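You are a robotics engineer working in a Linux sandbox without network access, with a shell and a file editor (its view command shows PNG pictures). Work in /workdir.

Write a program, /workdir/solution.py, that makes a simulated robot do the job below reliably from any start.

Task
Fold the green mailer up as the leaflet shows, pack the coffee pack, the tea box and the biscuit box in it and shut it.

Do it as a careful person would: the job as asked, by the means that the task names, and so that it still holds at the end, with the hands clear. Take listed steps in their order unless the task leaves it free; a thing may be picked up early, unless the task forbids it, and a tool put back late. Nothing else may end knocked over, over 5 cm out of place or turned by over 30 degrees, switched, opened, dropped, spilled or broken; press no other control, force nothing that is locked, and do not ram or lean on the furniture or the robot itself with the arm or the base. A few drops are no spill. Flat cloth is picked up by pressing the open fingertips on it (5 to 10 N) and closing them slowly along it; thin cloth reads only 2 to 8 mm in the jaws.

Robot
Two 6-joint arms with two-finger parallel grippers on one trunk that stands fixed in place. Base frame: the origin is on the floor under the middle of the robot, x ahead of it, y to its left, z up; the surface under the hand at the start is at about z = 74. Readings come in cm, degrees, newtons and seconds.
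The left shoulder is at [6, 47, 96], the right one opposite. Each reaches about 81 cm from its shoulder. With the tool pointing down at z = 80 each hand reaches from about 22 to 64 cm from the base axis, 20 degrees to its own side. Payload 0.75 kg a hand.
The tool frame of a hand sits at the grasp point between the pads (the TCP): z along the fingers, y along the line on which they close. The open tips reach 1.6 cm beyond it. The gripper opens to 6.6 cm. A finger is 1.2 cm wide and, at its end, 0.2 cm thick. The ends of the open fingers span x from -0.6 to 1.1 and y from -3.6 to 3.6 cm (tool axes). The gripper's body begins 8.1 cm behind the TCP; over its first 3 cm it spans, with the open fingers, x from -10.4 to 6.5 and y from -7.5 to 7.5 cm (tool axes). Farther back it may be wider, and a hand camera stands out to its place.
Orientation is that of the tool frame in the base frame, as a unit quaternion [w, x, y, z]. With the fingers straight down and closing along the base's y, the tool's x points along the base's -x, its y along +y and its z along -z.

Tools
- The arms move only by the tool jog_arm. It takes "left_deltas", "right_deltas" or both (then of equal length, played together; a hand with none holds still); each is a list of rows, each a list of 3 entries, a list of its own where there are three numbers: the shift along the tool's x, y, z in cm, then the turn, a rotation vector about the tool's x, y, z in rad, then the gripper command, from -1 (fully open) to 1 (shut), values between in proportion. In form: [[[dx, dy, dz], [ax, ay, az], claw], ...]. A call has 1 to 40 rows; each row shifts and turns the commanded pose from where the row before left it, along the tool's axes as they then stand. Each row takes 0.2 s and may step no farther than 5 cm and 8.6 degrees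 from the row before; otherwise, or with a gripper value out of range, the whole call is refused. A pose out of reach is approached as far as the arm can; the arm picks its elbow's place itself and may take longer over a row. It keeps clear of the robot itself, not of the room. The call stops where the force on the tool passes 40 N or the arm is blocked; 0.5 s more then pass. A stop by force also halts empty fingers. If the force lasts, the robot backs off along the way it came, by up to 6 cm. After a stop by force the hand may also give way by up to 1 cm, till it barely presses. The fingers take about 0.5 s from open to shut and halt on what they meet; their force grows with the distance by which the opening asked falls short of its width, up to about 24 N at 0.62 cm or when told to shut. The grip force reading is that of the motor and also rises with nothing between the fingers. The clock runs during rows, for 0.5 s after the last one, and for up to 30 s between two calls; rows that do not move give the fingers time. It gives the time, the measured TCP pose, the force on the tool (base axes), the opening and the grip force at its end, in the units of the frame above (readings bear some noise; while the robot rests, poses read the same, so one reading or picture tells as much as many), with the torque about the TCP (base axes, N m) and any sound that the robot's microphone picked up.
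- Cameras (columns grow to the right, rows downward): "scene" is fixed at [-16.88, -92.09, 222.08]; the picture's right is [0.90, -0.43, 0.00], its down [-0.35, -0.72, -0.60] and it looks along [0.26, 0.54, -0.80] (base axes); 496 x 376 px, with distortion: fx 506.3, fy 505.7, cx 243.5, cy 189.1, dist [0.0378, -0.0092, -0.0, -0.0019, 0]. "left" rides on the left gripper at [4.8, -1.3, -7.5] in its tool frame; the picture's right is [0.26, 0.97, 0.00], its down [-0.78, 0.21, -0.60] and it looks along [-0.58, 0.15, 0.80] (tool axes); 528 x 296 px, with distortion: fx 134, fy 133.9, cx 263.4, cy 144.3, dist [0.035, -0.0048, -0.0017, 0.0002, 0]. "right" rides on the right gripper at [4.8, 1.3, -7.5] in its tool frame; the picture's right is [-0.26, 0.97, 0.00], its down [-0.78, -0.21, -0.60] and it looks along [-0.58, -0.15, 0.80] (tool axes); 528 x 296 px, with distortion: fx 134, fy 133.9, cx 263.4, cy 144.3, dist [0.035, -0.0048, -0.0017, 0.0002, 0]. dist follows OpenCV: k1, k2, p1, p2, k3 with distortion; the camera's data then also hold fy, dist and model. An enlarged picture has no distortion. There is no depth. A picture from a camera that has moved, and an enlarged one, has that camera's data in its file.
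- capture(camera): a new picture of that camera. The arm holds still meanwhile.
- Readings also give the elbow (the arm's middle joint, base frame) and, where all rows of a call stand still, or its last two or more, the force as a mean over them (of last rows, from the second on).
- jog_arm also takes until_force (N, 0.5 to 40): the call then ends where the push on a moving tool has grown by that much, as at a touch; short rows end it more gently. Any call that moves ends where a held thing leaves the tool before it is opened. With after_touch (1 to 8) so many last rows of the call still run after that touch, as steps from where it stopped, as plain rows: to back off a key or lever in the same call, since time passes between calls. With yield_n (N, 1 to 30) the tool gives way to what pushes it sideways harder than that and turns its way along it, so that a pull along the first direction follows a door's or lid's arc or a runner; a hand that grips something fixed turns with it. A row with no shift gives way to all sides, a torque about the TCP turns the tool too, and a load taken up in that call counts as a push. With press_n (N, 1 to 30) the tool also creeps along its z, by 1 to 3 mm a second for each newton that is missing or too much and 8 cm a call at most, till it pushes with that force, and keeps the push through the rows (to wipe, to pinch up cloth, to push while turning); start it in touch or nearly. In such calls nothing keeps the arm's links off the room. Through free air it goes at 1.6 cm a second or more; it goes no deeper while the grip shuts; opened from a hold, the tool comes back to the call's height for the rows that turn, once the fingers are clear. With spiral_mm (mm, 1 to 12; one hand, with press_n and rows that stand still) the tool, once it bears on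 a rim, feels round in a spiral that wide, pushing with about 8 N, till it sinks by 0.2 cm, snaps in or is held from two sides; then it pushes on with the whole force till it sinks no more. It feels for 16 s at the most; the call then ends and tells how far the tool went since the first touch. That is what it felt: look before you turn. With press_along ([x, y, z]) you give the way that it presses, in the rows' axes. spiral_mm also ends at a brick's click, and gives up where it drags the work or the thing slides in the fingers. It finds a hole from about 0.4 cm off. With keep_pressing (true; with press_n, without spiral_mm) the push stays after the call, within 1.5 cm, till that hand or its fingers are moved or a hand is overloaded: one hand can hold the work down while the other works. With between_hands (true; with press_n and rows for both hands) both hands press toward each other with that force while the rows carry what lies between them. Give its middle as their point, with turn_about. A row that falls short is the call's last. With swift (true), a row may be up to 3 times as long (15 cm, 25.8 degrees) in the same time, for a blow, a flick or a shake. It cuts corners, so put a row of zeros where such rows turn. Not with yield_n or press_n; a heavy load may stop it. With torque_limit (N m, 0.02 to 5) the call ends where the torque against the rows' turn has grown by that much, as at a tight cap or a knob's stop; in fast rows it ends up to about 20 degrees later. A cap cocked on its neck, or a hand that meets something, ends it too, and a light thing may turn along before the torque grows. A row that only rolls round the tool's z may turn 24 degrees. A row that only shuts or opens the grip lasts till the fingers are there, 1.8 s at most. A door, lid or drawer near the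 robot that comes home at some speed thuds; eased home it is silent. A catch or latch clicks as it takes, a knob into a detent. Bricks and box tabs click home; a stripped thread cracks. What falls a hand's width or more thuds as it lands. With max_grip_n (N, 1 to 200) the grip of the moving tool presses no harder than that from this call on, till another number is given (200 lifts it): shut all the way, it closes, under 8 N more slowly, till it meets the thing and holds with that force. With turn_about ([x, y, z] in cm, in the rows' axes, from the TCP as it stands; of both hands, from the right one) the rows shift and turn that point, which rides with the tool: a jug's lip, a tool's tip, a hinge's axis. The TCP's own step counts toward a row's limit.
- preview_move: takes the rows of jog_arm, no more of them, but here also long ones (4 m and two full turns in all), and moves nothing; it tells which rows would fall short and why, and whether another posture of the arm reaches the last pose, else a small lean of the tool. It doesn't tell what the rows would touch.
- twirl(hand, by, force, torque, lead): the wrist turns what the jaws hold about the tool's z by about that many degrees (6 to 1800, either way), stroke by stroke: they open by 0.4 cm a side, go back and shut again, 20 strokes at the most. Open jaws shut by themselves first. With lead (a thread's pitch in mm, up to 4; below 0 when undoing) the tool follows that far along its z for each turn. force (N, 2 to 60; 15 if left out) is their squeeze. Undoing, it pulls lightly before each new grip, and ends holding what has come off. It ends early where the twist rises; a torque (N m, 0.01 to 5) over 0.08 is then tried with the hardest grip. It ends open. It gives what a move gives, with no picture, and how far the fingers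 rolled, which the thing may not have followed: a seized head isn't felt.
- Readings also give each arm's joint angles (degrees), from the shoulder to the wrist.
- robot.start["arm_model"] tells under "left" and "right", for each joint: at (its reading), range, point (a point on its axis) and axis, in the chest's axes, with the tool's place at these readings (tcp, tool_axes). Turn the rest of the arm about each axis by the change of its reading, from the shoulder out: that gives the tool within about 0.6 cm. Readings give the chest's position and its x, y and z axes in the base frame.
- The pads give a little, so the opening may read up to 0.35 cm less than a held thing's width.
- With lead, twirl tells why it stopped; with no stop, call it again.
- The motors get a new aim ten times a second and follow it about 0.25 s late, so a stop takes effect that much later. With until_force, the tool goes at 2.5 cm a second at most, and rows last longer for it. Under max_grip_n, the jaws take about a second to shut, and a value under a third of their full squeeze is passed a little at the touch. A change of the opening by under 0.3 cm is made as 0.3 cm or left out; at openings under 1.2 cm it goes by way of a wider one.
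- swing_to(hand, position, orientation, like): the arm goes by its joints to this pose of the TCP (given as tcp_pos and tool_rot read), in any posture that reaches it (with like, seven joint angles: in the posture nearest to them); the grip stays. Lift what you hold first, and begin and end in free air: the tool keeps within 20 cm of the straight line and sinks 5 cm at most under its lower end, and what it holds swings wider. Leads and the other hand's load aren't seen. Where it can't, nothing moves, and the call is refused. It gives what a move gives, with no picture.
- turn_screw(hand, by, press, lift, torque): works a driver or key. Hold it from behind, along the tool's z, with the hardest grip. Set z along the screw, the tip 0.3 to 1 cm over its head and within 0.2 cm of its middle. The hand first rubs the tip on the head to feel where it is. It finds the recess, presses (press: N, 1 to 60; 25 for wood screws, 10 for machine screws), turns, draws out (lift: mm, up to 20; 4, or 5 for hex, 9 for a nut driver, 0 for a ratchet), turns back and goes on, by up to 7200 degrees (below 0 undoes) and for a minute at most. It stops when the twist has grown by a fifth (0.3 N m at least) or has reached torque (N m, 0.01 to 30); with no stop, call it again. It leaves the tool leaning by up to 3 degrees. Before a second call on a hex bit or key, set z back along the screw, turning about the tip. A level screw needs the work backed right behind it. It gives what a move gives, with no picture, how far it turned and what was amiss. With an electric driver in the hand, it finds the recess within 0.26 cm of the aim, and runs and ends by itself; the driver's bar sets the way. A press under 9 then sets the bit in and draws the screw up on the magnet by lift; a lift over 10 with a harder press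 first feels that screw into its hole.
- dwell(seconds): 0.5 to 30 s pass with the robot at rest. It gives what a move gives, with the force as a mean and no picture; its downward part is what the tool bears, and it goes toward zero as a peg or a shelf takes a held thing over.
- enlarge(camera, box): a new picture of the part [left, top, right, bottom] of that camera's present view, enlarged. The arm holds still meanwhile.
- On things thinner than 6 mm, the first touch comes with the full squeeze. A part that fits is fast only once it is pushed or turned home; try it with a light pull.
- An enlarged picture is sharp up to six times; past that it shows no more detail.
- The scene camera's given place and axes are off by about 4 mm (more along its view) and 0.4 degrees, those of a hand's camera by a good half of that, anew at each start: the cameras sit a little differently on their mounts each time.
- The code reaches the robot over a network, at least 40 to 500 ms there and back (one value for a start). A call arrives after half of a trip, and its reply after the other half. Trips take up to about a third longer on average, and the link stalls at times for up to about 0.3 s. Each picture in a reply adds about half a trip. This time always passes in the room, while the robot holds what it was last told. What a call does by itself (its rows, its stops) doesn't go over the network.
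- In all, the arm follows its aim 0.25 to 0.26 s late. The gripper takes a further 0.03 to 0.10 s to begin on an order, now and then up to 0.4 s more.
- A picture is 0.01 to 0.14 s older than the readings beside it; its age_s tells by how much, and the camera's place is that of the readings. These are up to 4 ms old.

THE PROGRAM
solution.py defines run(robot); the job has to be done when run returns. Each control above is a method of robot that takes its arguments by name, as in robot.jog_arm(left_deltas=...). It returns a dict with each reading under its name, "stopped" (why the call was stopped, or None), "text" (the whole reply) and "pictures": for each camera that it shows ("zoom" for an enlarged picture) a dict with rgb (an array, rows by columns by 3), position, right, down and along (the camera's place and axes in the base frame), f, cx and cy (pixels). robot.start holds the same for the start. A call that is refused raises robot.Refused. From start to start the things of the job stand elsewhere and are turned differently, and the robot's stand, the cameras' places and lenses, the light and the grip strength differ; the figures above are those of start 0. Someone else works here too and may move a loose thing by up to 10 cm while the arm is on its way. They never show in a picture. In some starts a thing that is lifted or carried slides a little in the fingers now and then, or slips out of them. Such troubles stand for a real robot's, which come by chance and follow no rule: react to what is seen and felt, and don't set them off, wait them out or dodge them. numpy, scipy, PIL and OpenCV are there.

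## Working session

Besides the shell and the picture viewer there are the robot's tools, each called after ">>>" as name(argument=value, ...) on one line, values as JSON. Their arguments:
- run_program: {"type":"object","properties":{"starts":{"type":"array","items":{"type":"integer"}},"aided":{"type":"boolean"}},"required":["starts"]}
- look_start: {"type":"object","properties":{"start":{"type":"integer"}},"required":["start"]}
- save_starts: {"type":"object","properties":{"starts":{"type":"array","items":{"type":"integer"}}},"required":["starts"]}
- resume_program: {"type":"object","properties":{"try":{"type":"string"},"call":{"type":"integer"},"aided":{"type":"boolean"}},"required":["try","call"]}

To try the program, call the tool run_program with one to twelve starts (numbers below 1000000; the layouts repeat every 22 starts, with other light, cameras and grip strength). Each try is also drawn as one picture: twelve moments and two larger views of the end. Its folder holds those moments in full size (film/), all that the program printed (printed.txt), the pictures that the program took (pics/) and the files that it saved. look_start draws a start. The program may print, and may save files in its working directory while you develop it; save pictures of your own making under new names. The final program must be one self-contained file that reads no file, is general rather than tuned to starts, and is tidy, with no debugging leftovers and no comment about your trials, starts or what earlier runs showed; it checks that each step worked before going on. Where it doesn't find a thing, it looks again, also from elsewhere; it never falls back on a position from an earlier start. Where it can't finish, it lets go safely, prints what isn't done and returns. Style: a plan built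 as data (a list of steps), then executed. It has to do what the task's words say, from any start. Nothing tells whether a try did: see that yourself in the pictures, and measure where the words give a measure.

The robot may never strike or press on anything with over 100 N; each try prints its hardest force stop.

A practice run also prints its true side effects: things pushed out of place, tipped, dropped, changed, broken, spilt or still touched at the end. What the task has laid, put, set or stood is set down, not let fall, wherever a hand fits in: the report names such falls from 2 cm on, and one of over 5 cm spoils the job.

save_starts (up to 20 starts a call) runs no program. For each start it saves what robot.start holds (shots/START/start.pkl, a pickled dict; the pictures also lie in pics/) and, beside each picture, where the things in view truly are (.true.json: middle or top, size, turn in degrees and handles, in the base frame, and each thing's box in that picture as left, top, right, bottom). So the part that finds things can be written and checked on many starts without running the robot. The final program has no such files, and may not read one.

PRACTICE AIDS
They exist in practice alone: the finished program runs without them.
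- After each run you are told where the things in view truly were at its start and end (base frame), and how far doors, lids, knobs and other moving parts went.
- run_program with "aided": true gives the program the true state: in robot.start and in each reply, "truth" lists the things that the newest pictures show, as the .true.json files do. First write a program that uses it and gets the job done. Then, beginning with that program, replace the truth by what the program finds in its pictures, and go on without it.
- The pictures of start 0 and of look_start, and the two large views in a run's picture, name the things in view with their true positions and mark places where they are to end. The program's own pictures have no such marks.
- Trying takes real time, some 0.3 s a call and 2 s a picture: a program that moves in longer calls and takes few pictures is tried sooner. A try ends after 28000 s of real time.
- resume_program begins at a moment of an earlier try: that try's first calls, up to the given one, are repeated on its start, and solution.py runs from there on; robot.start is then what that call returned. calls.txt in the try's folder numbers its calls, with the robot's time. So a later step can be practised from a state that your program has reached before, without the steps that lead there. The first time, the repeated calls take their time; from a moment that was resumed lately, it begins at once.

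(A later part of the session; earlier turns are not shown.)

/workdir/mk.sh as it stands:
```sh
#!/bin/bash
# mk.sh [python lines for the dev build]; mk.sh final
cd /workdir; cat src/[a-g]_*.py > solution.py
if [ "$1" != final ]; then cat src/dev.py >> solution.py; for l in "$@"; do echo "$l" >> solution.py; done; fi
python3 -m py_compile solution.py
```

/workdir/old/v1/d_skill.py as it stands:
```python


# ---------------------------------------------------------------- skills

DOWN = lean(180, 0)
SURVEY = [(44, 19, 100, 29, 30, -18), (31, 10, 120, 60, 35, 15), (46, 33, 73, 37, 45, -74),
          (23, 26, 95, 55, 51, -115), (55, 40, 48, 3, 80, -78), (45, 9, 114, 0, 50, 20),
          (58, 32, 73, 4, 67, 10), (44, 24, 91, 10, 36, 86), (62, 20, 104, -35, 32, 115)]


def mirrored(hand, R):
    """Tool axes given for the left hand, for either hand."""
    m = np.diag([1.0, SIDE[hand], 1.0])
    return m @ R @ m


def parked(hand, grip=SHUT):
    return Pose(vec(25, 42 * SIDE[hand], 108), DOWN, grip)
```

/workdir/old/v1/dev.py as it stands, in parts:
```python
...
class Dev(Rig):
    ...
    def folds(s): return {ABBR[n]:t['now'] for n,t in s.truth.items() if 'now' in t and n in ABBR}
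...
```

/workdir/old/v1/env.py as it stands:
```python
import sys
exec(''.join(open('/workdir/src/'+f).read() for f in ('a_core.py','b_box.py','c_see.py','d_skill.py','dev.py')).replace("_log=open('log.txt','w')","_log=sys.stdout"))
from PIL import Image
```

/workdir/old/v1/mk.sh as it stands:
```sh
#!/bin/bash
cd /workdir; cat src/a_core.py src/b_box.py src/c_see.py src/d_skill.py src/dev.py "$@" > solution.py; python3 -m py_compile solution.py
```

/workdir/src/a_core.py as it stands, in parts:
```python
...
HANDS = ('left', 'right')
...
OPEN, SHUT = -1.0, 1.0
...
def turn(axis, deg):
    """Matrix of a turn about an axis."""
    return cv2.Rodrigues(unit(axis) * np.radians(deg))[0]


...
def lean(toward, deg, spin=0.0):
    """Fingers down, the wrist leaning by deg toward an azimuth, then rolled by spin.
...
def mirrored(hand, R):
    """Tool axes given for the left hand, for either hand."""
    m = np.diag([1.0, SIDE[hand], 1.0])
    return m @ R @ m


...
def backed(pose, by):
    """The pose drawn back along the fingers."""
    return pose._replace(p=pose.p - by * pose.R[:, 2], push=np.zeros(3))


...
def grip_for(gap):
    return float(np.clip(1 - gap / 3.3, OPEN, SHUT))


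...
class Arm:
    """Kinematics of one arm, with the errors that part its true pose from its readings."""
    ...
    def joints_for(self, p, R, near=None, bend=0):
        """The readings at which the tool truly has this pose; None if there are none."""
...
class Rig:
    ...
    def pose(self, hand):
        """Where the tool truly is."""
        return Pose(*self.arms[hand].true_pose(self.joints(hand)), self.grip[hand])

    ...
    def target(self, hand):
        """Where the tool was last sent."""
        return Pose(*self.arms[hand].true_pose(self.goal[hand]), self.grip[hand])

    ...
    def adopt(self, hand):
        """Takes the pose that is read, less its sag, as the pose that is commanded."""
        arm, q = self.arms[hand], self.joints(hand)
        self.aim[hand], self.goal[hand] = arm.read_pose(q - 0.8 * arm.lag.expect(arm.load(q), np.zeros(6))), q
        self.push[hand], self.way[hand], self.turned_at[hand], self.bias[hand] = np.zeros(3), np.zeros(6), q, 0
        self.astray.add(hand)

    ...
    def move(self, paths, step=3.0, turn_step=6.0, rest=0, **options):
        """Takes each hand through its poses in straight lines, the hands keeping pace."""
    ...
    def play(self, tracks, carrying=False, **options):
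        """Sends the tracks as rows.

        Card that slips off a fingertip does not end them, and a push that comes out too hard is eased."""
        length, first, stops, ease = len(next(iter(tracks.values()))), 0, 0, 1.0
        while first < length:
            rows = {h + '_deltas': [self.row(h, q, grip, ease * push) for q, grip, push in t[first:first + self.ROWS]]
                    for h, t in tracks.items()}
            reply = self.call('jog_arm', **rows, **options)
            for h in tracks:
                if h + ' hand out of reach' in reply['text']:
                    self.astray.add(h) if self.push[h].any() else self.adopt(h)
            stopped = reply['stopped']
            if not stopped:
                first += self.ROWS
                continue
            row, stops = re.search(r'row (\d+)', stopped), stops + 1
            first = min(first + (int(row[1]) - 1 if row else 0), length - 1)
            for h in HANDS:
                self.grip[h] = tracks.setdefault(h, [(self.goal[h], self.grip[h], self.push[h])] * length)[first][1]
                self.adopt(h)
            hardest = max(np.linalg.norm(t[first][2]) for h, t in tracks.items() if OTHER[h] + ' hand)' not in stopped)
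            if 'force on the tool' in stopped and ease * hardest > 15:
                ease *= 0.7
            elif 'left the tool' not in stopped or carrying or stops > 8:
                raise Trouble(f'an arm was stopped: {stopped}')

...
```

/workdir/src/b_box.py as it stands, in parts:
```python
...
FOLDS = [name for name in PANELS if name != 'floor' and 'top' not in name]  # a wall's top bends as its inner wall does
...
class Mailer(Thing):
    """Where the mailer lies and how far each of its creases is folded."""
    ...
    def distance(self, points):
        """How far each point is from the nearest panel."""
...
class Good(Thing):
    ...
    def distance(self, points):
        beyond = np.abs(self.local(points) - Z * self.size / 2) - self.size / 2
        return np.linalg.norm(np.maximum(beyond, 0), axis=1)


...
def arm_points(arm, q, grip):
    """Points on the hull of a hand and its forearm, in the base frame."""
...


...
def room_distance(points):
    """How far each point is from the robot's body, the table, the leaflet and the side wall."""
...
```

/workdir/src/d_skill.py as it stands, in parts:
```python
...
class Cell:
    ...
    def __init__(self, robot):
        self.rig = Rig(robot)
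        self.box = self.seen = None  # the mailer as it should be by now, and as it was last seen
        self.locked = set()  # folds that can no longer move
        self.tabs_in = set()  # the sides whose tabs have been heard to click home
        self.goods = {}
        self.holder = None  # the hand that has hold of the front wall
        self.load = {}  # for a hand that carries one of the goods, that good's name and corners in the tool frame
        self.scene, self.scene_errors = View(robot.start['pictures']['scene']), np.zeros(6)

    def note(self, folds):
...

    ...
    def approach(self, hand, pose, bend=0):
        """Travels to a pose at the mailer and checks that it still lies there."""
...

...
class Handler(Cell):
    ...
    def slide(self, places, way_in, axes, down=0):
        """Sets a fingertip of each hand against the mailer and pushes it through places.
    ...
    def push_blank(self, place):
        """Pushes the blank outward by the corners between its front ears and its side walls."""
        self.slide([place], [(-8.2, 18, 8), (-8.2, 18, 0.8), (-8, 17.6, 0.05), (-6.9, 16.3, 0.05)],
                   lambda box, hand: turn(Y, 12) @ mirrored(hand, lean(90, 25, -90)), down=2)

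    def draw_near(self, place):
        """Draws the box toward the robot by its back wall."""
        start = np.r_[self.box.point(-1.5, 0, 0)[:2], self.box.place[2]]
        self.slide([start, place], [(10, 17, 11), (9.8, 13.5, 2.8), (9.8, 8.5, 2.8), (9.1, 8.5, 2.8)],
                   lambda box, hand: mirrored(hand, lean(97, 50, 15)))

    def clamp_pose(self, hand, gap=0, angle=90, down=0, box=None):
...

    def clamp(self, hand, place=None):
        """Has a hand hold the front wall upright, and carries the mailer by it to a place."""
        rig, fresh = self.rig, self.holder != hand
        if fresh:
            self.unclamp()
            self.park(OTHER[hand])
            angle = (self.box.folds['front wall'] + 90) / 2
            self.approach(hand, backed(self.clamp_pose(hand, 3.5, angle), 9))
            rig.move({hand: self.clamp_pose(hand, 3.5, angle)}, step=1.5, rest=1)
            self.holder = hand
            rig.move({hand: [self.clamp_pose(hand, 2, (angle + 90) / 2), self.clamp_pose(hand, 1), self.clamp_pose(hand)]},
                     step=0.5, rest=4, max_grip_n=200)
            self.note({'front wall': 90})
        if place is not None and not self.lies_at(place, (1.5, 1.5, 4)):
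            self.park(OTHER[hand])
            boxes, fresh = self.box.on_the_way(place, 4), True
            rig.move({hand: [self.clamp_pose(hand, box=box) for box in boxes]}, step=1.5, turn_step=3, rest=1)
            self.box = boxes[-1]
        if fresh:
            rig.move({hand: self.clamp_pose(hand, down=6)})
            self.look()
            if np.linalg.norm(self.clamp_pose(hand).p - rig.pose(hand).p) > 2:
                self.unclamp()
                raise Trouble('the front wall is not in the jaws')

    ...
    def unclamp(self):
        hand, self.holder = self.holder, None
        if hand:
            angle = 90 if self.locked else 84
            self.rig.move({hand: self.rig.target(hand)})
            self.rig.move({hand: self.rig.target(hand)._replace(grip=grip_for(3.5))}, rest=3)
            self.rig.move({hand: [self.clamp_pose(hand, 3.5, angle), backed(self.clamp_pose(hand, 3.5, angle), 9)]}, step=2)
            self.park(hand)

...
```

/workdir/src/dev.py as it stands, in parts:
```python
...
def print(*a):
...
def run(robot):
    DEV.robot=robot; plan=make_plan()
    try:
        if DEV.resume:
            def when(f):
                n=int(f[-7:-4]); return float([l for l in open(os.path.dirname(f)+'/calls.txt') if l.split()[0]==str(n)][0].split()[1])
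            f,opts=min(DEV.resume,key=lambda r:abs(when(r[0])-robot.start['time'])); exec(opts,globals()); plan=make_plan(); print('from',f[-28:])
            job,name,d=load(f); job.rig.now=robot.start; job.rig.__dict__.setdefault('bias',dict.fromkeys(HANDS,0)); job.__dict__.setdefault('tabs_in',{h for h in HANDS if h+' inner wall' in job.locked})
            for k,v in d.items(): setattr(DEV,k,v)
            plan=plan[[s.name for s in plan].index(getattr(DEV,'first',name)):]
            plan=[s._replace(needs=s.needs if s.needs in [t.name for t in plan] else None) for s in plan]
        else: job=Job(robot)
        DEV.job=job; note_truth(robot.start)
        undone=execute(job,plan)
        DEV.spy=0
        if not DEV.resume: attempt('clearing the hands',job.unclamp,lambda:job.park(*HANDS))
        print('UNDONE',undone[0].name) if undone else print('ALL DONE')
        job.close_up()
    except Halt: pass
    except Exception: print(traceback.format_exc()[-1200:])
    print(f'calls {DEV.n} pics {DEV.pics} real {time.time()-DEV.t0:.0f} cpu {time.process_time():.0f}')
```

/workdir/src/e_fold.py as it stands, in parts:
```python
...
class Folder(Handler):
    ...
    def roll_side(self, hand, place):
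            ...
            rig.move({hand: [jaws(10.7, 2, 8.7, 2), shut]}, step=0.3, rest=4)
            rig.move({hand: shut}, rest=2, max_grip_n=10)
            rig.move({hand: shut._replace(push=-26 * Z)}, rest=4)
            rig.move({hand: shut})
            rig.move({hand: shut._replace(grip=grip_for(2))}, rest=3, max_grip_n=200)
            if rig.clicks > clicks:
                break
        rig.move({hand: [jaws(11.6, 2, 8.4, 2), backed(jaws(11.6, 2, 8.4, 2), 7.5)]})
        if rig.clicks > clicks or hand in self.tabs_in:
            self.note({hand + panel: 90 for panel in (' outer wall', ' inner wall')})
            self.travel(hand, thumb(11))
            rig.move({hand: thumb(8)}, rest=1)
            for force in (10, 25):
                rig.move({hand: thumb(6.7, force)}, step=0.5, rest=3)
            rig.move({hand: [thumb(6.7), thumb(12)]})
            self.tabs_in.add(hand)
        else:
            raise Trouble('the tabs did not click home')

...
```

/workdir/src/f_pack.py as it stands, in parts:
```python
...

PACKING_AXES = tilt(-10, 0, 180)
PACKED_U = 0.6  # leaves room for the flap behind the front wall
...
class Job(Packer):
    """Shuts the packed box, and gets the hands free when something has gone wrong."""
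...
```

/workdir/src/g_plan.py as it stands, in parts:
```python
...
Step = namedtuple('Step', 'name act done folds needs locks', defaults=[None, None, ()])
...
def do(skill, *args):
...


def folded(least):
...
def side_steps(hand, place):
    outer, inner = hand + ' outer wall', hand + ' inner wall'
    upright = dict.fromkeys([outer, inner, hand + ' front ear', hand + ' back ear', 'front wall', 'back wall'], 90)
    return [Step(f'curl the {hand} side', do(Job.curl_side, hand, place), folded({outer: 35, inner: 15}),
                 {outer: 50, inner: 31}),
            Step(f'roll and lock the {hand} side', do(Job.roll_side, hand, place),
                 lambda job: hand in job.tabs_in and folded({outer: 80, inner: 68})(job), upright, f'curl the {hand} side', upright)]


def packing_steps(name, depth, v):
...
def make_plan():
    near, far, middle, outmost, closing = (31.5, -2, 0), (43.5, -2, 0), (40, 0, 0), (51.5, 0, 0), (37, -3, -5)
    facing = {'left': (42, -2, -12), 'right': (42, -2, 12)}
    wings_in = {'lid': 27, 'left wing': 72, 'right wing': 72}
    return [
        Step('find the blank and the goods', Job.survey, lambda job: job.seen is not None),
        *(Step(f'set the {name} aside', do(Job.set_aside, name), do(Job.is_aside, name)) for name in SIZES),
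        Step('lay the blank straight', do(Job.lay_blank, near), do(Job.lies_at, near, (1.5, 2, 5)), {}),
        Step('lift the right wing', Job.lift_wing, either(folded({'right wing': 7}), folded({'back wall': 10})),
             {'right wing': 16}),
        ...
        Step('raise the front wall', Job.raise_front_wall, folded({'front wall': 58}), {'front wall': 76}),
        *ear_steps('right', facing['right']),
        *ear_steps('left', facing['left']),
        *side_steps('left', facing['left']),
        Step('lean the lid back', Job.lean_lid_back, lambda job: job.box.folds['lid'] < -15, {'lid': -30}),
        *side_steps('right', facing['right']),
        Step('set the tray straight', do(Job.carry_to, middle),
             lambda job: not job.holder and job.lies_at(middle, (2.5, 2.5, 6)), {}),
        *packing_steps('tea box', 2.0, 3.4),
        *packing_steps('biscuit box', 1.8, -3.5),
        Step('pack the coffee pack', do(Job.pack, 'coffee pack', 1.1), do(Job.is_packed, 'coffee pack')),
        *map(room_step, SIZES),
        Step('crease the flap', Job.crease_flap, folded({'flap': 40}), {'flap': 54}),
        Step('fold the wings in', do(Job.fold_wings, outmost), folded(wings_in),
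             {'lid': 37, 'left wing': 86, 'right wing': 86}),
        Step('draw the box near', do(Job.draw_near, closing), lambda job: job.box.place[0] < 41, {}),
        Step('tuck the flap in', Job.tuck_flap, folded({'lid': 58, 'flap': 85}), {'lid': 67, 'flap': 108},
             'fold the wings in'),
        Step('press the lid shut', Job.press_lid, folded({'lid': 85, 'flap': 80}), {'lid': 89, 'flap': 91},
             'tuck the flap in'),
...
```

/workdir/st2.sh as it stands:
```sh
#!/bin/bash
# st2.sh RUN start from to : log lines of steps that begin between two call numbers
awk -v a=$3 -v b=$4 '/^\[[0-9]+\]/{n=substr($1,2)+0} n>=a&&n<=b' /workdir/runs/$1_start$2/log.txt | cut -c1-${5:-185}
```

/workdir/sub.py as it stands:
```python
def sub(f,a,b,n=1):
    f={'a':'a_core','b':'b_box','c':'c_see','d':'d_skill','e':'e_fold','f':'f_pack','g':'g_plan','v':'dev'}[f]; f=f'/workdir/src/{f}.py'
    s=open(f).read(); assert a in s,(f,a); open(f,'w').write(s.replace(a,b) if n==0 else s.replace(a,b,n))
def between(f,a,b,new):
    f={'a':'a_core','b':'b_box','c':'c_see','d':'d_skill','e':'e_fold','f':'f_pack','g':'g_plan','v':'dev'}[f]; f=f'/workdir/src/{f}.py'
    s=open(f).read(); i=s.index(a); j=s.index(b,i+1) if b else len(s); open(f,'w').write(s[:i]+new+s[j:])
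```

```bash
cd /workdir && ./st2.sh 080 3 300 400; echo; ./st2.sh 080 4 400 470;  echo; ./st2.sh 080 6 338 400
```

```text
[303] curl the left side  t=710
   look #317 [ 42.8  -0.8 -15.8]  err [-0.13  0.15  0.21] [0.98, 0.98, 0.97]  FW=91/86 LBE=89/(96) LOW=49/(51) LIW=32/29 RBE=95/86
[317] roll and lock the left side  t=743
   STOP 323 stopped in row 11 (left hand): the held thing left the tool; the commanded pose 
   STOP 324 stopped in row 6 (left hand): the held thing left the tool; the commanded pose i
   TEXT 333 [heard: click, click]
   look #347 [ 42.4  -0.4 -13.3]  err [-0.01  0.13  0.68] [0.98, 0.98, 0.96]  BW=90 LBE=90/(90) LOW=89/(90) LIW=54/90! RBE=95/86
[347] roll and lock the left side  t=811
   look #355 [ 42.   -1.2 -11.2]  err [-0.07  0.13  0.82] [0.98, 0.98, 0.97]  LIW=54/90! RBE=94/86
   STOP 361 stopped in row 12 (left hand): the held thing left the tool; the commanded pose 
   look #389 [ 41.6  -1.3 -11.4]  err [-0.06  0.16  0.58] TILT 1 [0.98, 0.98, 0.96]  FW=94/90 LIW=79/90! RBE=94/86
[389] lean the lid back  t=901
   look #398 [ 41.9  -1.3 -12.1]  err [ 0.15  0.11 -0.17] TILT 1 [0.94, 0.97, 0.95]  LID=-31/(-27) RBE=93/86
[398] curl the right side  t=932
   look #414 [41.9 -1.8 11.8]  err [0.09 0.2  0.74] [0.97, 0.99, 0.97] 
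   look #428 [41.8 -1.5 12.2]  err [0.07 0.24 0.19] [0.96, 0.98, 0.96]  ROW=50 RIW=35/30

[421] roll and lock the right side  t=956
   STOP 424 stopped in row 11 (right hand): the held thing left the tool; the commanded pose
   STOP 425 stopped in row 1 (right hand): the held thing left the tool; the commanded pose 
   TEXT 430 [heard: click, click]
   look #443 [42.1 -2.  12.7]  err [-0.04  0.04  0.79] [0.97, 0.97, 0.97]  ROW=89 RIW=56/90!
[443] roll and lock the right side  t=1003
   STOP 446 stopped in row 11 (right hand): the held thing left the tool; the commanded pose
   look #474 [41.8 -2.  11.7]  err [0.   0.03 0.75] [0.97, 0.98, 0.97] 

[338] curl the left side  t=784
   look #352 [ 42.2  -3.3 -15.3]  err [-0.05  0.09  0.31] [0.98, 0.97, 0.94]  LOW=51/(51) LIW=34/32 RFE=93/86
[352] roll and lock the left side  t=817
   STOP 358 stopped in row 11 (left hand): the held thing left the tool; the commanded pose 
   STOP 359 stopped in row 7 (left hand): the held thing left the tool; the commanded pose i
   STOP 360 stopped in row 3 (left hand): the held thing left the tool; the commanded pose i
   TEXT 364 [heard: click, click]
   look #378 [ 41.6  -3.  -12.7]  err [-0.13  0.08 -0.05] [0.98, 0.97, 0.91]  BW=89 LOW=86/90 LIW=44/90! RFE=92/86 RBE=93/86
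[378] roll and lock the left side  t=879
   look #410 [ 41.1  -2.7 -10.9]  err [-0.07  0.05 -0.24] [0.98, 0.98, 0.92]  RFE=92/86 RBE=95/86
```

```bash
cd /workdir && ./st2.sh 080 8 400 800 170 | grep -v "|  M"; grep -h "heard" runs/080_*/log.txt | cut -d' ' -f6- | sort | uniq -c
```

```text
[409] roll and lock the right side  t=972
   STOP 412 stopped in row 12 (right hand): the held thing left the tool; the commanded pose
   TEXT 416 [heard: click, click]
   look #430 [42.2 -1.9 12.2]  err [-0.04 -0.12 -0.09] [0.98, 0.96, 0.95]  ROW=91 RIW=90
[430] set the tray straight  t=1019
   look #438 [39.9  0.2 -0.5]  err [ 0.   -0.04  0.28] [0.98, 0.95, 0.97] 
   look #452 [40.2  0.  -0.5]  err [ 0.04 -0.    0.28] [0.97, 0.98, 0.98, 0.95, 0.96] 
[452] pack the tea box  t=1059
   good #457 tea 2 [ 40.7  39.1 177.6] 0.98 err [-0.03  0.04 -2.66] 
   good #459 tea 1 [ 40.6  39.2 179.1] 0.99 err [-0.18  0.1  -1.16] 
   good #474 tea 1 in [0.35 3.4 ] 2 0.98 err [-0.08 -0.01 -0.32] 
[474] push the tea box to its wall  t=1102
   good #482 tea 1 in [0.54 5.89] -0 1.0 err [ 0.03 -0.02  0.18] 
[482] pack the biscuit box  t=1122
   good #486 bis 2 [ 49.8 -39.1 181.9] 1.0 err [0.02 0.06 0.64] 
   good #488 bis 1 [ 49.8 -39.1 181.9] 1.0 err [-0.01  0.06  0.64] 
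   good #503 bis 1 in [ 0.6  -3.16] 1 0.99 err [-0.08 -0.07  0.88] 
[503] push the biscuit box to its wall  t=1165
   good #511 bis 1 in [ 0.71 -6.16] 1 1.0 err [-0.09  0.13  0.48] 
[511] pack the coffee pack  t=1185
   good #515 cof 2 [ 29.5  48.  179.4] 0.99 err [-0.24 -0.05  0.14] 
   good #517 cof 1 [ 29.6  48.  179.4] 0.99 err [-0.12 -0.05  0.14] 
   good #532 cof 1 in [ 0.   -0.21] -1 0.97 err [-0.16 -0.01 -0.62] 
   good #534 tea 1 in [0.45 5.89] 0 0.98 err [-0.06 -0.02  0.78] 
   good #534 bis 1 in [ 0.77 -6.41] -1 0.98 err [-0.03 -0.12 -1.52] 
   good #534 cof 1 in [ 0.   -0.21] -1 0.97 err [-0.16 -0.01 -0.62] 
[534] crease the flap  t=1228
   look #545 [40.2  0.1 -0.6]  err [-0.01 -0.01  0.12] [0.96, 0.97, 0.94] 
   look #567 [40.2  0.  -0.7]  err [-0.04 -0.02  0.08] [0.97, 0.97, 0.98, 0.96, 0.92]  LID=-24 FLAP=58/56
[567] fold the wings in  t=1308
   look #595 [51.5  0.1  0.1]  err [-0.13 -0.04 -0.14] [0.99, 0.96, 0.98, 0.94, 0.94]  LID=38 LW=80/87 RW=86
[595] draw the box near  t=1403
   look #611 [37.3 -3.1 -4.7]  err [-0.05 -0.07 -0.01] [0.99, 0.96, 0.98, 0.95, 0.98]  LW=79/86
[611] tuck the flap in  t=1443
    #612 jog r [ 9.8 -1.5 16.1] d[-0.2  0.   0.1] F[-13. -10.  -2.] g5.04 | LBE=90 LW=86 LWT=95 LIW=85 LOW=90 BW=90 LID=38 RFE=90 ROW=90 LFE=90 RWT=95 FW=89 RIW=84 RBE=90
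    #623 jog l [-2.4 -2.  15.2] d[-0.1 -0.  -0. ] F[ 0. -2.  4.] g4.48 | FLAP=75 M [-0.2  0.1 -1. ] 
    #625 jog l [-3.1 -2.1 11.6] d[-0.3 -0.1 -0. ] F[-0.  0.  5.] g4.51 | LID=53 FLAP=98 M [-0.2  0.1 -1. ] 
    #627 jog l [-2.8 -2.2 10.4] d[-0.5 -0.2 -0.2] F[-1. -2.  6.] g4.51 | LID=57 FLAP=109 M [-0.2 -0.   0. ] 
    #629 jog l [-2.9 -2.3 10.2] d[-0.4 -0.3  0.4] F[ 2. -7.  2.] g4.51 | FLAP=112 M [-0.2 -0.   0. ] 
    #631 jog l [-3.1 -2.4  9.5] d[-0.4 -0.4  0.5] F[ 3. -7.  2.] g4.51 | LID=61 M [-0.2 -0.   0. ] 
    #633 jog l [-3.3 -2.5  9.1] d[-0.1 -0.4  0.9] F[ 1. -6.  2.] g4.51 | LW=88 LID=64 RW=88 M [-0.2 -0.   0. ] 
    #635 jog l [-3.8 -2.2  8.7] d[ 0.3 -0.2  0.6] F[ 5. -9. -0.] g4.62 | FLAP=107 M [-0.4  0.2  0. ] 
   STOP 637 stopped in row 3 (left hand): the held thing left the tool; the commanded pose i
    #637 jog l [-6.9 -0.5 13.4] d[ 0.9 -0.4 -1.7] F[0. 1. 0.] g4.48 | FLAP=104 M [-0.6  0.3 -1. ] 
   look #655 [36.6 -2.9 -5.7]  err [-0.13 -0.02  0.01] [0.99, 0.97, 0.97, 0.94, 0.96]  LID=66 FLAP=101/104 LW=79/88
[655] press the lid shut  t=1497
    #663 jog l [-3.   0.1 10. ] d[0.3 0.1 0.2] F[ 3. -2.  5.] g0.0 | LID=69 M [ 0.1  0.  -0. ] 
    #665 jog l [-3.3  0.2  9. ] d[0.3 0.2 0.2] F[4. 1. 5.] g0.0 | LID=75 FLAP=101 M [ 0.1  0.  -0. ] 
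    #667 jog l [-3.5  0.2  7.7] d[ 0.2  0.1 -0. ] F[2. 0. 5.] g0.0 | LID=82 FLAP=96 M [ 0.1  0.  -0. ] 
    #669 jog l [-3.6  0.2  6.7] d[ 0.2  0.2 -0. ] F[ 3. -1.  4.] g0.0 | LID=88 FLAP=92 M [ 0.1  0.  -0. ] 
    #671 jog l [-3.8  0.3  6.1] d[ 0.1  0.3 -0.6] F[ 5. -5. 10.] g0.0 | LID=91 FLAP=89 M [ 0.1  0.1 -0. ] 
   look #687 [36.6 -2.8 -5.6]  err [-0.13 -0.04  0.19] [0.99, 0.97, 0.98, 0.96, 0.96]  LID=100/91 FLAP=115/89! LW=82/89
ALL DONE
calls 690 pics 214 real 1695 cpu 183
     10 [heard: click, click]
```

```bash
cd /workdir && for s in 3 4 6 7; do grep " in \[" runs/080_start$s/log.txt | sed 's/ *good #[0-9]* //; s/ 1 in//' | awk '{printf "%s; ", $0} END{print ""}' | sed 's/err \[[^]]*\]//g; s/  */ /g'; grep -A1 "fold the wings\|draw the box\|press the lid" runs/080_start$s/log.txt | grep -v "^\[\|^--\|jog" | cut -c1-150; grep "look" runs/080_start$s/log.txt | tail -2 | cut -c1-150; done
```

```text
tea [0.91 3.25] -2 0.97 ; tea [1.11 6.1 ] 0 0.99 ; bis [ 1.14 -3.29] 0 0.99 ; bis [ 1.38 -6.29] 0 1.0 ; cof [0.26 0. ] 0 0.98 ; tea [1.11 6.16] 0 0.98 ; bis [ 1.38 -6.54] 0 1.0 ; cof [0.26 0. ] 0 0.98 ; tea [1. 6.33] -1 0.99 ; bis [ 1.3 -6.28] 1 1.0 ; cof [ 0.24 -0.02] 2 0.95 ; 
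   look #637 [51.6 -0.1  0.2]  err [-0.11  0.21  0.17] [0.98, 0.93, 0.99, 0.96, 0.97]  LID=40 FLAP=42/53! LW=84/87 RW=88
   look #653 [37.4 -3.2 -5.3]  err [-0.08  0.06  0.67] [0.98, 0.96, 0.99, 0.96, 0.98] 
   look #693 [36.9 -3.1 -6. ]  err [-0.13  0.12 -0.08] [0.98, 0.95, 0.98, 0.96, 0.95]  LID=68 FLAP=102/104 LW=83/88
   look #725 [36.9 -3.  -6.1]  err [-0.04  0.1   0.88] [0.98, 0.96, 0.98, 0.96, 0.94]  LID=89/91 FLAP=91/89 LW=83/89
tea [1. 3.71] 0 0.98 ; tea [1.31 6.05] 0 0.99 ; bis [ 1.09 -3.16] 0 0.99 ; bis [ 1.24 -6.01] 0 1.0 ; cof [0.75 0.22] -1 0.97 ; tea [1.12 6.3 ] 0 0.99 ; bis [ 1.3 -6.32] 0 1.0 ; cof [0.75 0.22] -1 0.97 ; 
   look #639 [51.5  0.1 -0.3]  err [-0.09  0.14 -0.17] [0.98, 0.95, 0.98, 0.96, 0.98]  LID=39 LW=80/87 RW=85
   look #655 [37.5 -3.1 -4.9]  err [-0.11 -0.01  0.22] [0.98, 0.94, 0.99, 0.96, 0.99]  LW=80/87
   look #695 [37.  -3.1 -5.9]  err [-0.15  0.    0.22] [0.98, 0.96, 0.98, 0.96, 0.97]  LID=68 FLAP=101/104 LW=79/88
   look #727 [37.  -3.1 -5.8]  err [-0.09  0.04  0.25] [0.97, 0.96, 0.98, 0.97, 0.97]  LID=97/91 FLAP=91/89 LW=78/89!
tea [0.29 3.65] -1 0.98 ; tea [0.53 6.11] -1 0.99 ; bis [ 0.51 -4.04] 0 1.0 ; bis [ 0.37 -5.98] 0 1.0 ; cof [ 0.45 -0.09] 1 0.97 ; tea [0.38 6.11] 1 0.99 ; bis [ 0.52 -6.29] 0 0.99 ; cof [ 0.45 -0.09] 0 0.98 ; 
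   look #638 [51.5 -0.  -0.5]  err [-0.07  0.    0.1 ] [0.98, 0.95, 0.98, 0.97, 0.96]  LID=39 LW=83/87 RW=85
   look #654 [37.6 -3.  -5.1]  err [-0.07 -0.05 -0.44] [0.98, 0.95, 0.99, 0.98, 0.98] 
   look #698 [37.2 -2.9 -6.1]  err [-0.08 -0.01 -0.51] [0.98, 0.96, 0.98, 0.95, 0.98]  LID=67 FLAP=101/104 LW=83/88
   look #730 [37.2 -2.8 -6.1]  err [-0.11 -0.04 -0.45] [0.98, 0.97, 0.98, 0.96, 0.97]  LID=88/91 FLAP=87 LW=83/89
tea [0.54 3.55] -2 0.98 ; tea [0.61 6.06] -1 0.99 ; bis [ 0.69 -3.25] 1 0.99 ; bis [ 0.87 -6. ] 0 1.0 ; cof [0.21 0.21] -2 0.99 ; tea [0.61 6.06] -1 0.99 ; bis [ 0.87 -6.25] 0 1.0 ; cof [0.21 0.21] -2 0.98 ; 
   look #591 [51.4  0.2 -0.6]  err [-0.05  0.24 -0.65] [0.99, 0.97, 0.99, 0.98, 0.99]  LID=39 LW=83/87 RW=83/87
   look #607 [37.6 -2.9 -6.4]  err [-0.04  0.03 -0.4 ] [0.99, 0.95, 0.99, 0.97, 0.98]  LW=80/87
   look #651 [36.8 -2.8 -7.5]  err [-0.07  0.12 -0.47] [0.98, 0.96, 0.99, 0.98, 0.95]  LID=66 FLAP=103 LW=79/88
   look #683 [36.8 -2.7 -7.5]  err [-0.06  0.16 -0.5 ] [0.98, 0.97, 0.98, 0.97, 0.96]  LID=89 FLAP=134/89! LW=79/89
```

```bash
cd /workdir && cp -r src old/src_080 && python3 - <<'EOF'
from sub import *
sub('a','''            for h in tracks:
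                if h + ' hand out of reach' in reply['text']:
                    self.astray.add(h) if self.push[h].any() else self.adopt(h)
''','''            if 'out of reach' in reply['text']:
                self.astray.update(tracks)
                for h in tracks:
                    if not self.push[h].any():
                        self.adopt(h)
''')
sub('d','''        self.slide([place], [(-8.2, 18, 8), (-8.2, 18, 0.8), (-8, 17.6, 0.05), (-6.9, 16.3, 0.05)],
                   lambda box, hand: turn(Y, 12) @ mirrored(hand, lean(90, 25, -90)), down=2)''',
'''        self.slide([place], [(-7.8, 17.3, 8), (-7.8, 17.3, 1.2), (-7.6, 16.5, 0.6), (-7.4, 16.4, 0.1), (-6.9, 16.4, 0.05)],
                   lambda box, hand: turn(Y, 17) @ mirrored(hand, lean(90, 25, -90)), down=2)''')
sub('d','''            angle = (self.box.folds['front wall'] + 90) / 2
            self.approach(hand, backed(self.clamp_pose(hand, 3.5, angle), 9))
            rig.move({hand: self.clamp_pose(hand, 3.5, angle)}, step=1.5, rest=1)
            self.holder = hand
            rig.move({hand: [self.clamp_pose(hand, 2, (angle + 90) / 2), self.clamp_pose(hand, 1), self.clamp_pose(hand)]},
                     step=0.5, rest=4, max_grip_n=200)
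''','''            angle = np.clip(0.75 * self.box.folds['front wall'] + 22.5, 62, 90)
            astride = self.clamp_pose(hand, 3.5 if self.locked else 5, angle)
            self.approach(hand, backed(astride, 9))
            rig.move({hand: astride}, step=1.5, rest=1)
            self.holder = hand
            closing = [(3, angle), (2, (angle + 90) / 2), (1, 90), (0, 90)]
            rig.move({hand: [self.clamp_pose(hand, *way) for way in closing]}, step=0.5, rest=4, max_grip_n=200)
''')
sub('d','''            angle = 90 if self.locked else 84
            self.rig.move({hand: self.rig.target(hand)})
            self.rig.move({hand: self.rig.target(hand)._replace(grip=grip_for(3.5))}, rest=3)
            self.rig.move({hand: [self.clamp_pose(hand, 3.5, angle), backed(self.clamp_pose(hand, 3.5, angle), 9)]}, step=2)
''','''            self.note({'front wall': 90 if self.locked else 79})
            astride = self.clamp_pose(hand, 3.5, 90 if self.locked else 84)
            self.rig.move({hand: self.rig.target(hand)})
            self.rig.move({hand: self.rig.target(hand)._replace(grip=astride.grip)}, rest=3)
            self.rig.move({hand: [astride, backed(astride, 9)]}, step=2)
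''')
sub('e','''            self.tabs_in.add(hand)
''','''            self.locked.add(hand + ' inner wall')
''')
sub('e',"if rig.clicks > clicks or hand in self.tabs_in:","if rig.clicks > clicks or hand + ' inner wall' in self.locked:")
sub('d',"        self.tabs_in = set()  # the sides whose tabs have been heard to click home\n","")
sub('g',"lambda job: hand in job.tabs_in and folded({outer: 80, inner: 68})(job), upright,","lambda job: inner in job.locked and job.box.folds[outer] > 80, upright,")
sub('g','''        *packing_steps('tea box', 2.0, 3.4),
        *packing_steps('biscuit box', 1.8, -3.5),
        Step('pack the coffee pack', do(Job.pack, 'coffee pack', 1.1), do(Job.is_packed, 'coffee pack')),
''','''        *packing_steps('coffee pack', 2.1, 3.3),
        *packing_steps('tea box', 2.0, -3.1),
        Step('pack the biscuit box', do(Job.pack, 'biscuit box', 1.0), do(Job.is_packed, 'biscuit box')),
''')
sub('g',"(43.5, -2, 0), (40, 0, 0)","(43.5, -2, 0), (39.5, 1, 0)")
sub('v',"; job.__dict__.setdefault('tabs_in',{h for h in HANDS if h+' inner wall' in job.locked})","")
EOF
python3 dry.py 5 | grep "push\|pack\|ear\|tray\|wings\|flap\|\[\]\|rouble"; grep -n "in_box\|tabs_in" src/*.py | cut -c1-150
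```

```text
set the coffee pack aside        11 clamp 0.0 jump 6.5 q5 27.5 lim 26.0 room 3.3 other 61.2 body 8.2
push the blank outward           9 clamp 0.0 jump 10.0 q5 35.1 lim 28.5 room 2.5 other 27.4 body 2.2
fold the right back ear in       14 clamp 0.0 jump 9.1 q5 19.0 lim 9.8 room 1.9 other 11.8 body 8.7
fold the right front ear in      6 clamp 0.0 jump 7.8 q5 35.8 lim 30.1 room 3.3 other 5.5 body 11.5
fold the left back ear in        17 clamp 0.0 jump 7.8 q5 17.0 lim 7.3 room 1.9 other 11.8 body 8.2
fold the left front ear in       6 clamp 0.0 jump 8.0 q5 38.1 lim 25.5 room 3.3 other 5.5 body 11.7
set the tray straight            13 clamp 0.0 jump 9.3 q5 23.4 lim 26.0 room 3.7 other 23.1 body 8.3
pack the coffee pack             14 clamp 0.0 jump 7.7 q5 40.2 lim 19.9 room 3.1 other 37.4 body 9.1
push the coffee pack to its wall 6 clamp 0.0 jump 7.1 q5 50.6 lim 10.6 room 3.1 other 33.8 body 12.8
pack the tea box                 14 clamp 0.0 jump 12.0 q5 40.2 lim 7.6 room 3.3 other 31.3 body 9.1
push the tea box to its wall     6 clamp 0.0 jump 6.6 q5 47.4 lim 14.2 room 3.1 other 29.0 body 14.2
pack the biscuit box             15 clamp 0.0 jump 11.4 q5 39.0 lim 11.0 room 3.1 other 32.2 body 7.9
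crease the flap                  24 clamp 0.0 jump 9.3 q5 28.5 lim 13.9 room 3.3 other 15.2 body 8.2
fold the wings in                21 clamp 0.0 jump 12.7 q5 5.7 lim 11.9 room 3.4 other 2.4 body 3.7
draw the box near                9 clamp 0.0 jump 10.5 q5 36.3 lim 1.1 room 0.3 other 17.0 body 12.9
tuck the flap in                 11 clamp 0.0 jump 10.5 q5 37.4 lim 10.4 room 3.4 other 4.1 body 6.0
[] 383
src/d_skill.py:151:    def in_box(self, place):
src/d_skill.py:163:            guess = fit_good(views, Good(name, place, CARD * self.in_box(place), size))
```

```bash
cd /workdir && sed -i 's/PACKING_AXES = tilt(-10, 0, 180)/PACKING_AXES = tilt(-14, 0, 180)/' src/f_pack.py && cat > t1.py <<'EOF'
exec(open('/workdir/env.py').read())
A={h:Arm(h) for h in HANDS}
for az,le,sp in ((97,50,15),(100,52,15),(103,52,15),(100,55,15),(97,55,15),(105,55,20)):
  print(az,le,sp)
  for x in (51.5,52.5):
    box=Mailer((x,0,0),{**dict.fromkeys(FOLDS,90),'lid':38,'flap':54}); o=[]
    for p in [(10, 17, 11), (9.8, 13.5, 2.8), (9.8, 8.5, 2.8), (9.1, 8.5, 2.8)]:
        P=box.pose(p,lean(az,le,sp)); q=A['left'].joints_for(P.p,P.R)
        if q is None: o.append('none'); continue
        pts=arm_points(A['left'],q,SHUT); m=np.minimum(q-Arm.LOW,Arm.HIGH-q)
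        o.append(f'j{m.argmin()} {m.min():.0f} room {room_distance(pts[pts[:,2]>77]).min():.1f} box {box.distance(pts).min():.1f}')
    print('  ',x,' | '.join(o))
EOF
python3 t1.py;  python3 dry.py 5 | grep "pack the\|\[\]\|rouble"
```

```text
97 50 15
   51.5 j1 16 room 4.7 box 7.9 | j1 6 room 0.3 box 4.3 | j1 1 room 0.3 box 1.0 | j1 3 room 0.8 box 1.1
   52.5 j1 14 room 3.9 box 7.9 | j1 3 room -0.6 box 4.3 | none | j1 0 room 0.0 box 1.1
100 52 15
   51.5 j1 18 room 5.0 box 7.9 | j1 7 room 0.5 box 4.4 | j1 3 room 0.5 box 0.9 | j1 5 room 1.1 box 1.0
   52.5 j1 16 room 4.1 box 7.9 | j1 5 room -0.3 box 4.4 | j1 1 room -0.3 box 0.9 | j1 2 room 0.3 box 1.0
103 52 15
   51.5 j1 20 room 5.4 box 7.9 | j1 9 room 0.9 box 4.3 | j1 5 room 0.9 box 0.9 | j1 6 room 1.5 box 0.9
   52.5 j1 18 room 4.5 box 7.9 | j1 7 room 0.1 box 4.3 | j1 3 room 0.1 box 0.9 | j1 4 room 0.6 box 0.9
100 55 15
   51.5 j1 18 room 4.8 box 7.9 | j1 7 room 0.3 box 4.4 | j1 3 room 0.3 box 1.0 | j1 5 room 0.9 box 1.0
   52.5 j1 16 room 4.0 box 7.9 | j1 5 room -0.5 box 4.4 | j1 0 room -0.5 box 1.0 | j1 2 room 0.1 box 1.0
97 55 15
   51.5 j1 16 room 4.4 box 7.9 | j1 5 room -0.0 box 4.4 | j1 1 room -0.0 box 1.2 | j1 3 room 0.5 box 1.1
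   52.5 j1 14 room 3.6 box 7.9 | j1 3 room -0.9 box 4.4 | none | j1 0 room -0.3 box 1.1
105 55 20
   51.5 j1 21 room 5.7 box 7.9 | j1 9 room 1.3 box 4.4 | j1 6 room 1.3 box 0.7 | j1 7 room 1.9 box 0.7
   52.5 j1 19 room 4.9 box 7.9 | j1 8 room 0.4 box 4.4 | j1 4 room 0.4 box 0.7 | j1 5 room 1.0 box 0.7
pack the coffee pack             14 clamp 0.0 jump 7.5 q5 36.4 lim 21.1 room 3.1 other 37.3 body 8.2
pack the tea box                 14 clamp 0.0 jump 12.1 q5 36.3 lim 9.4 room 3.2 other 31.1 body 8.2
pack the biscuit box             15 clamp 0.0 jump 10.6 q5 39.1 lim 12.7 room 3.1 other 32.0 body 8.3
[] 383
```

```bash
cd /workdir && sed -i 's/mirrored(hand, lean(97, 50, 15))/mirrored(hand, lean(103, 53, 18))/' src/d_skill.py && python3 dry.py 5 | grep "draw the\|\[\]\|rouble"; ./mk.sh "TRIES=4"
```

```text
draw the box near                9 clamp 0.0 jump 10.5 q5 35.5 lim 5.0 room 1.0 other 17.0 body 12.9
[] 383
```

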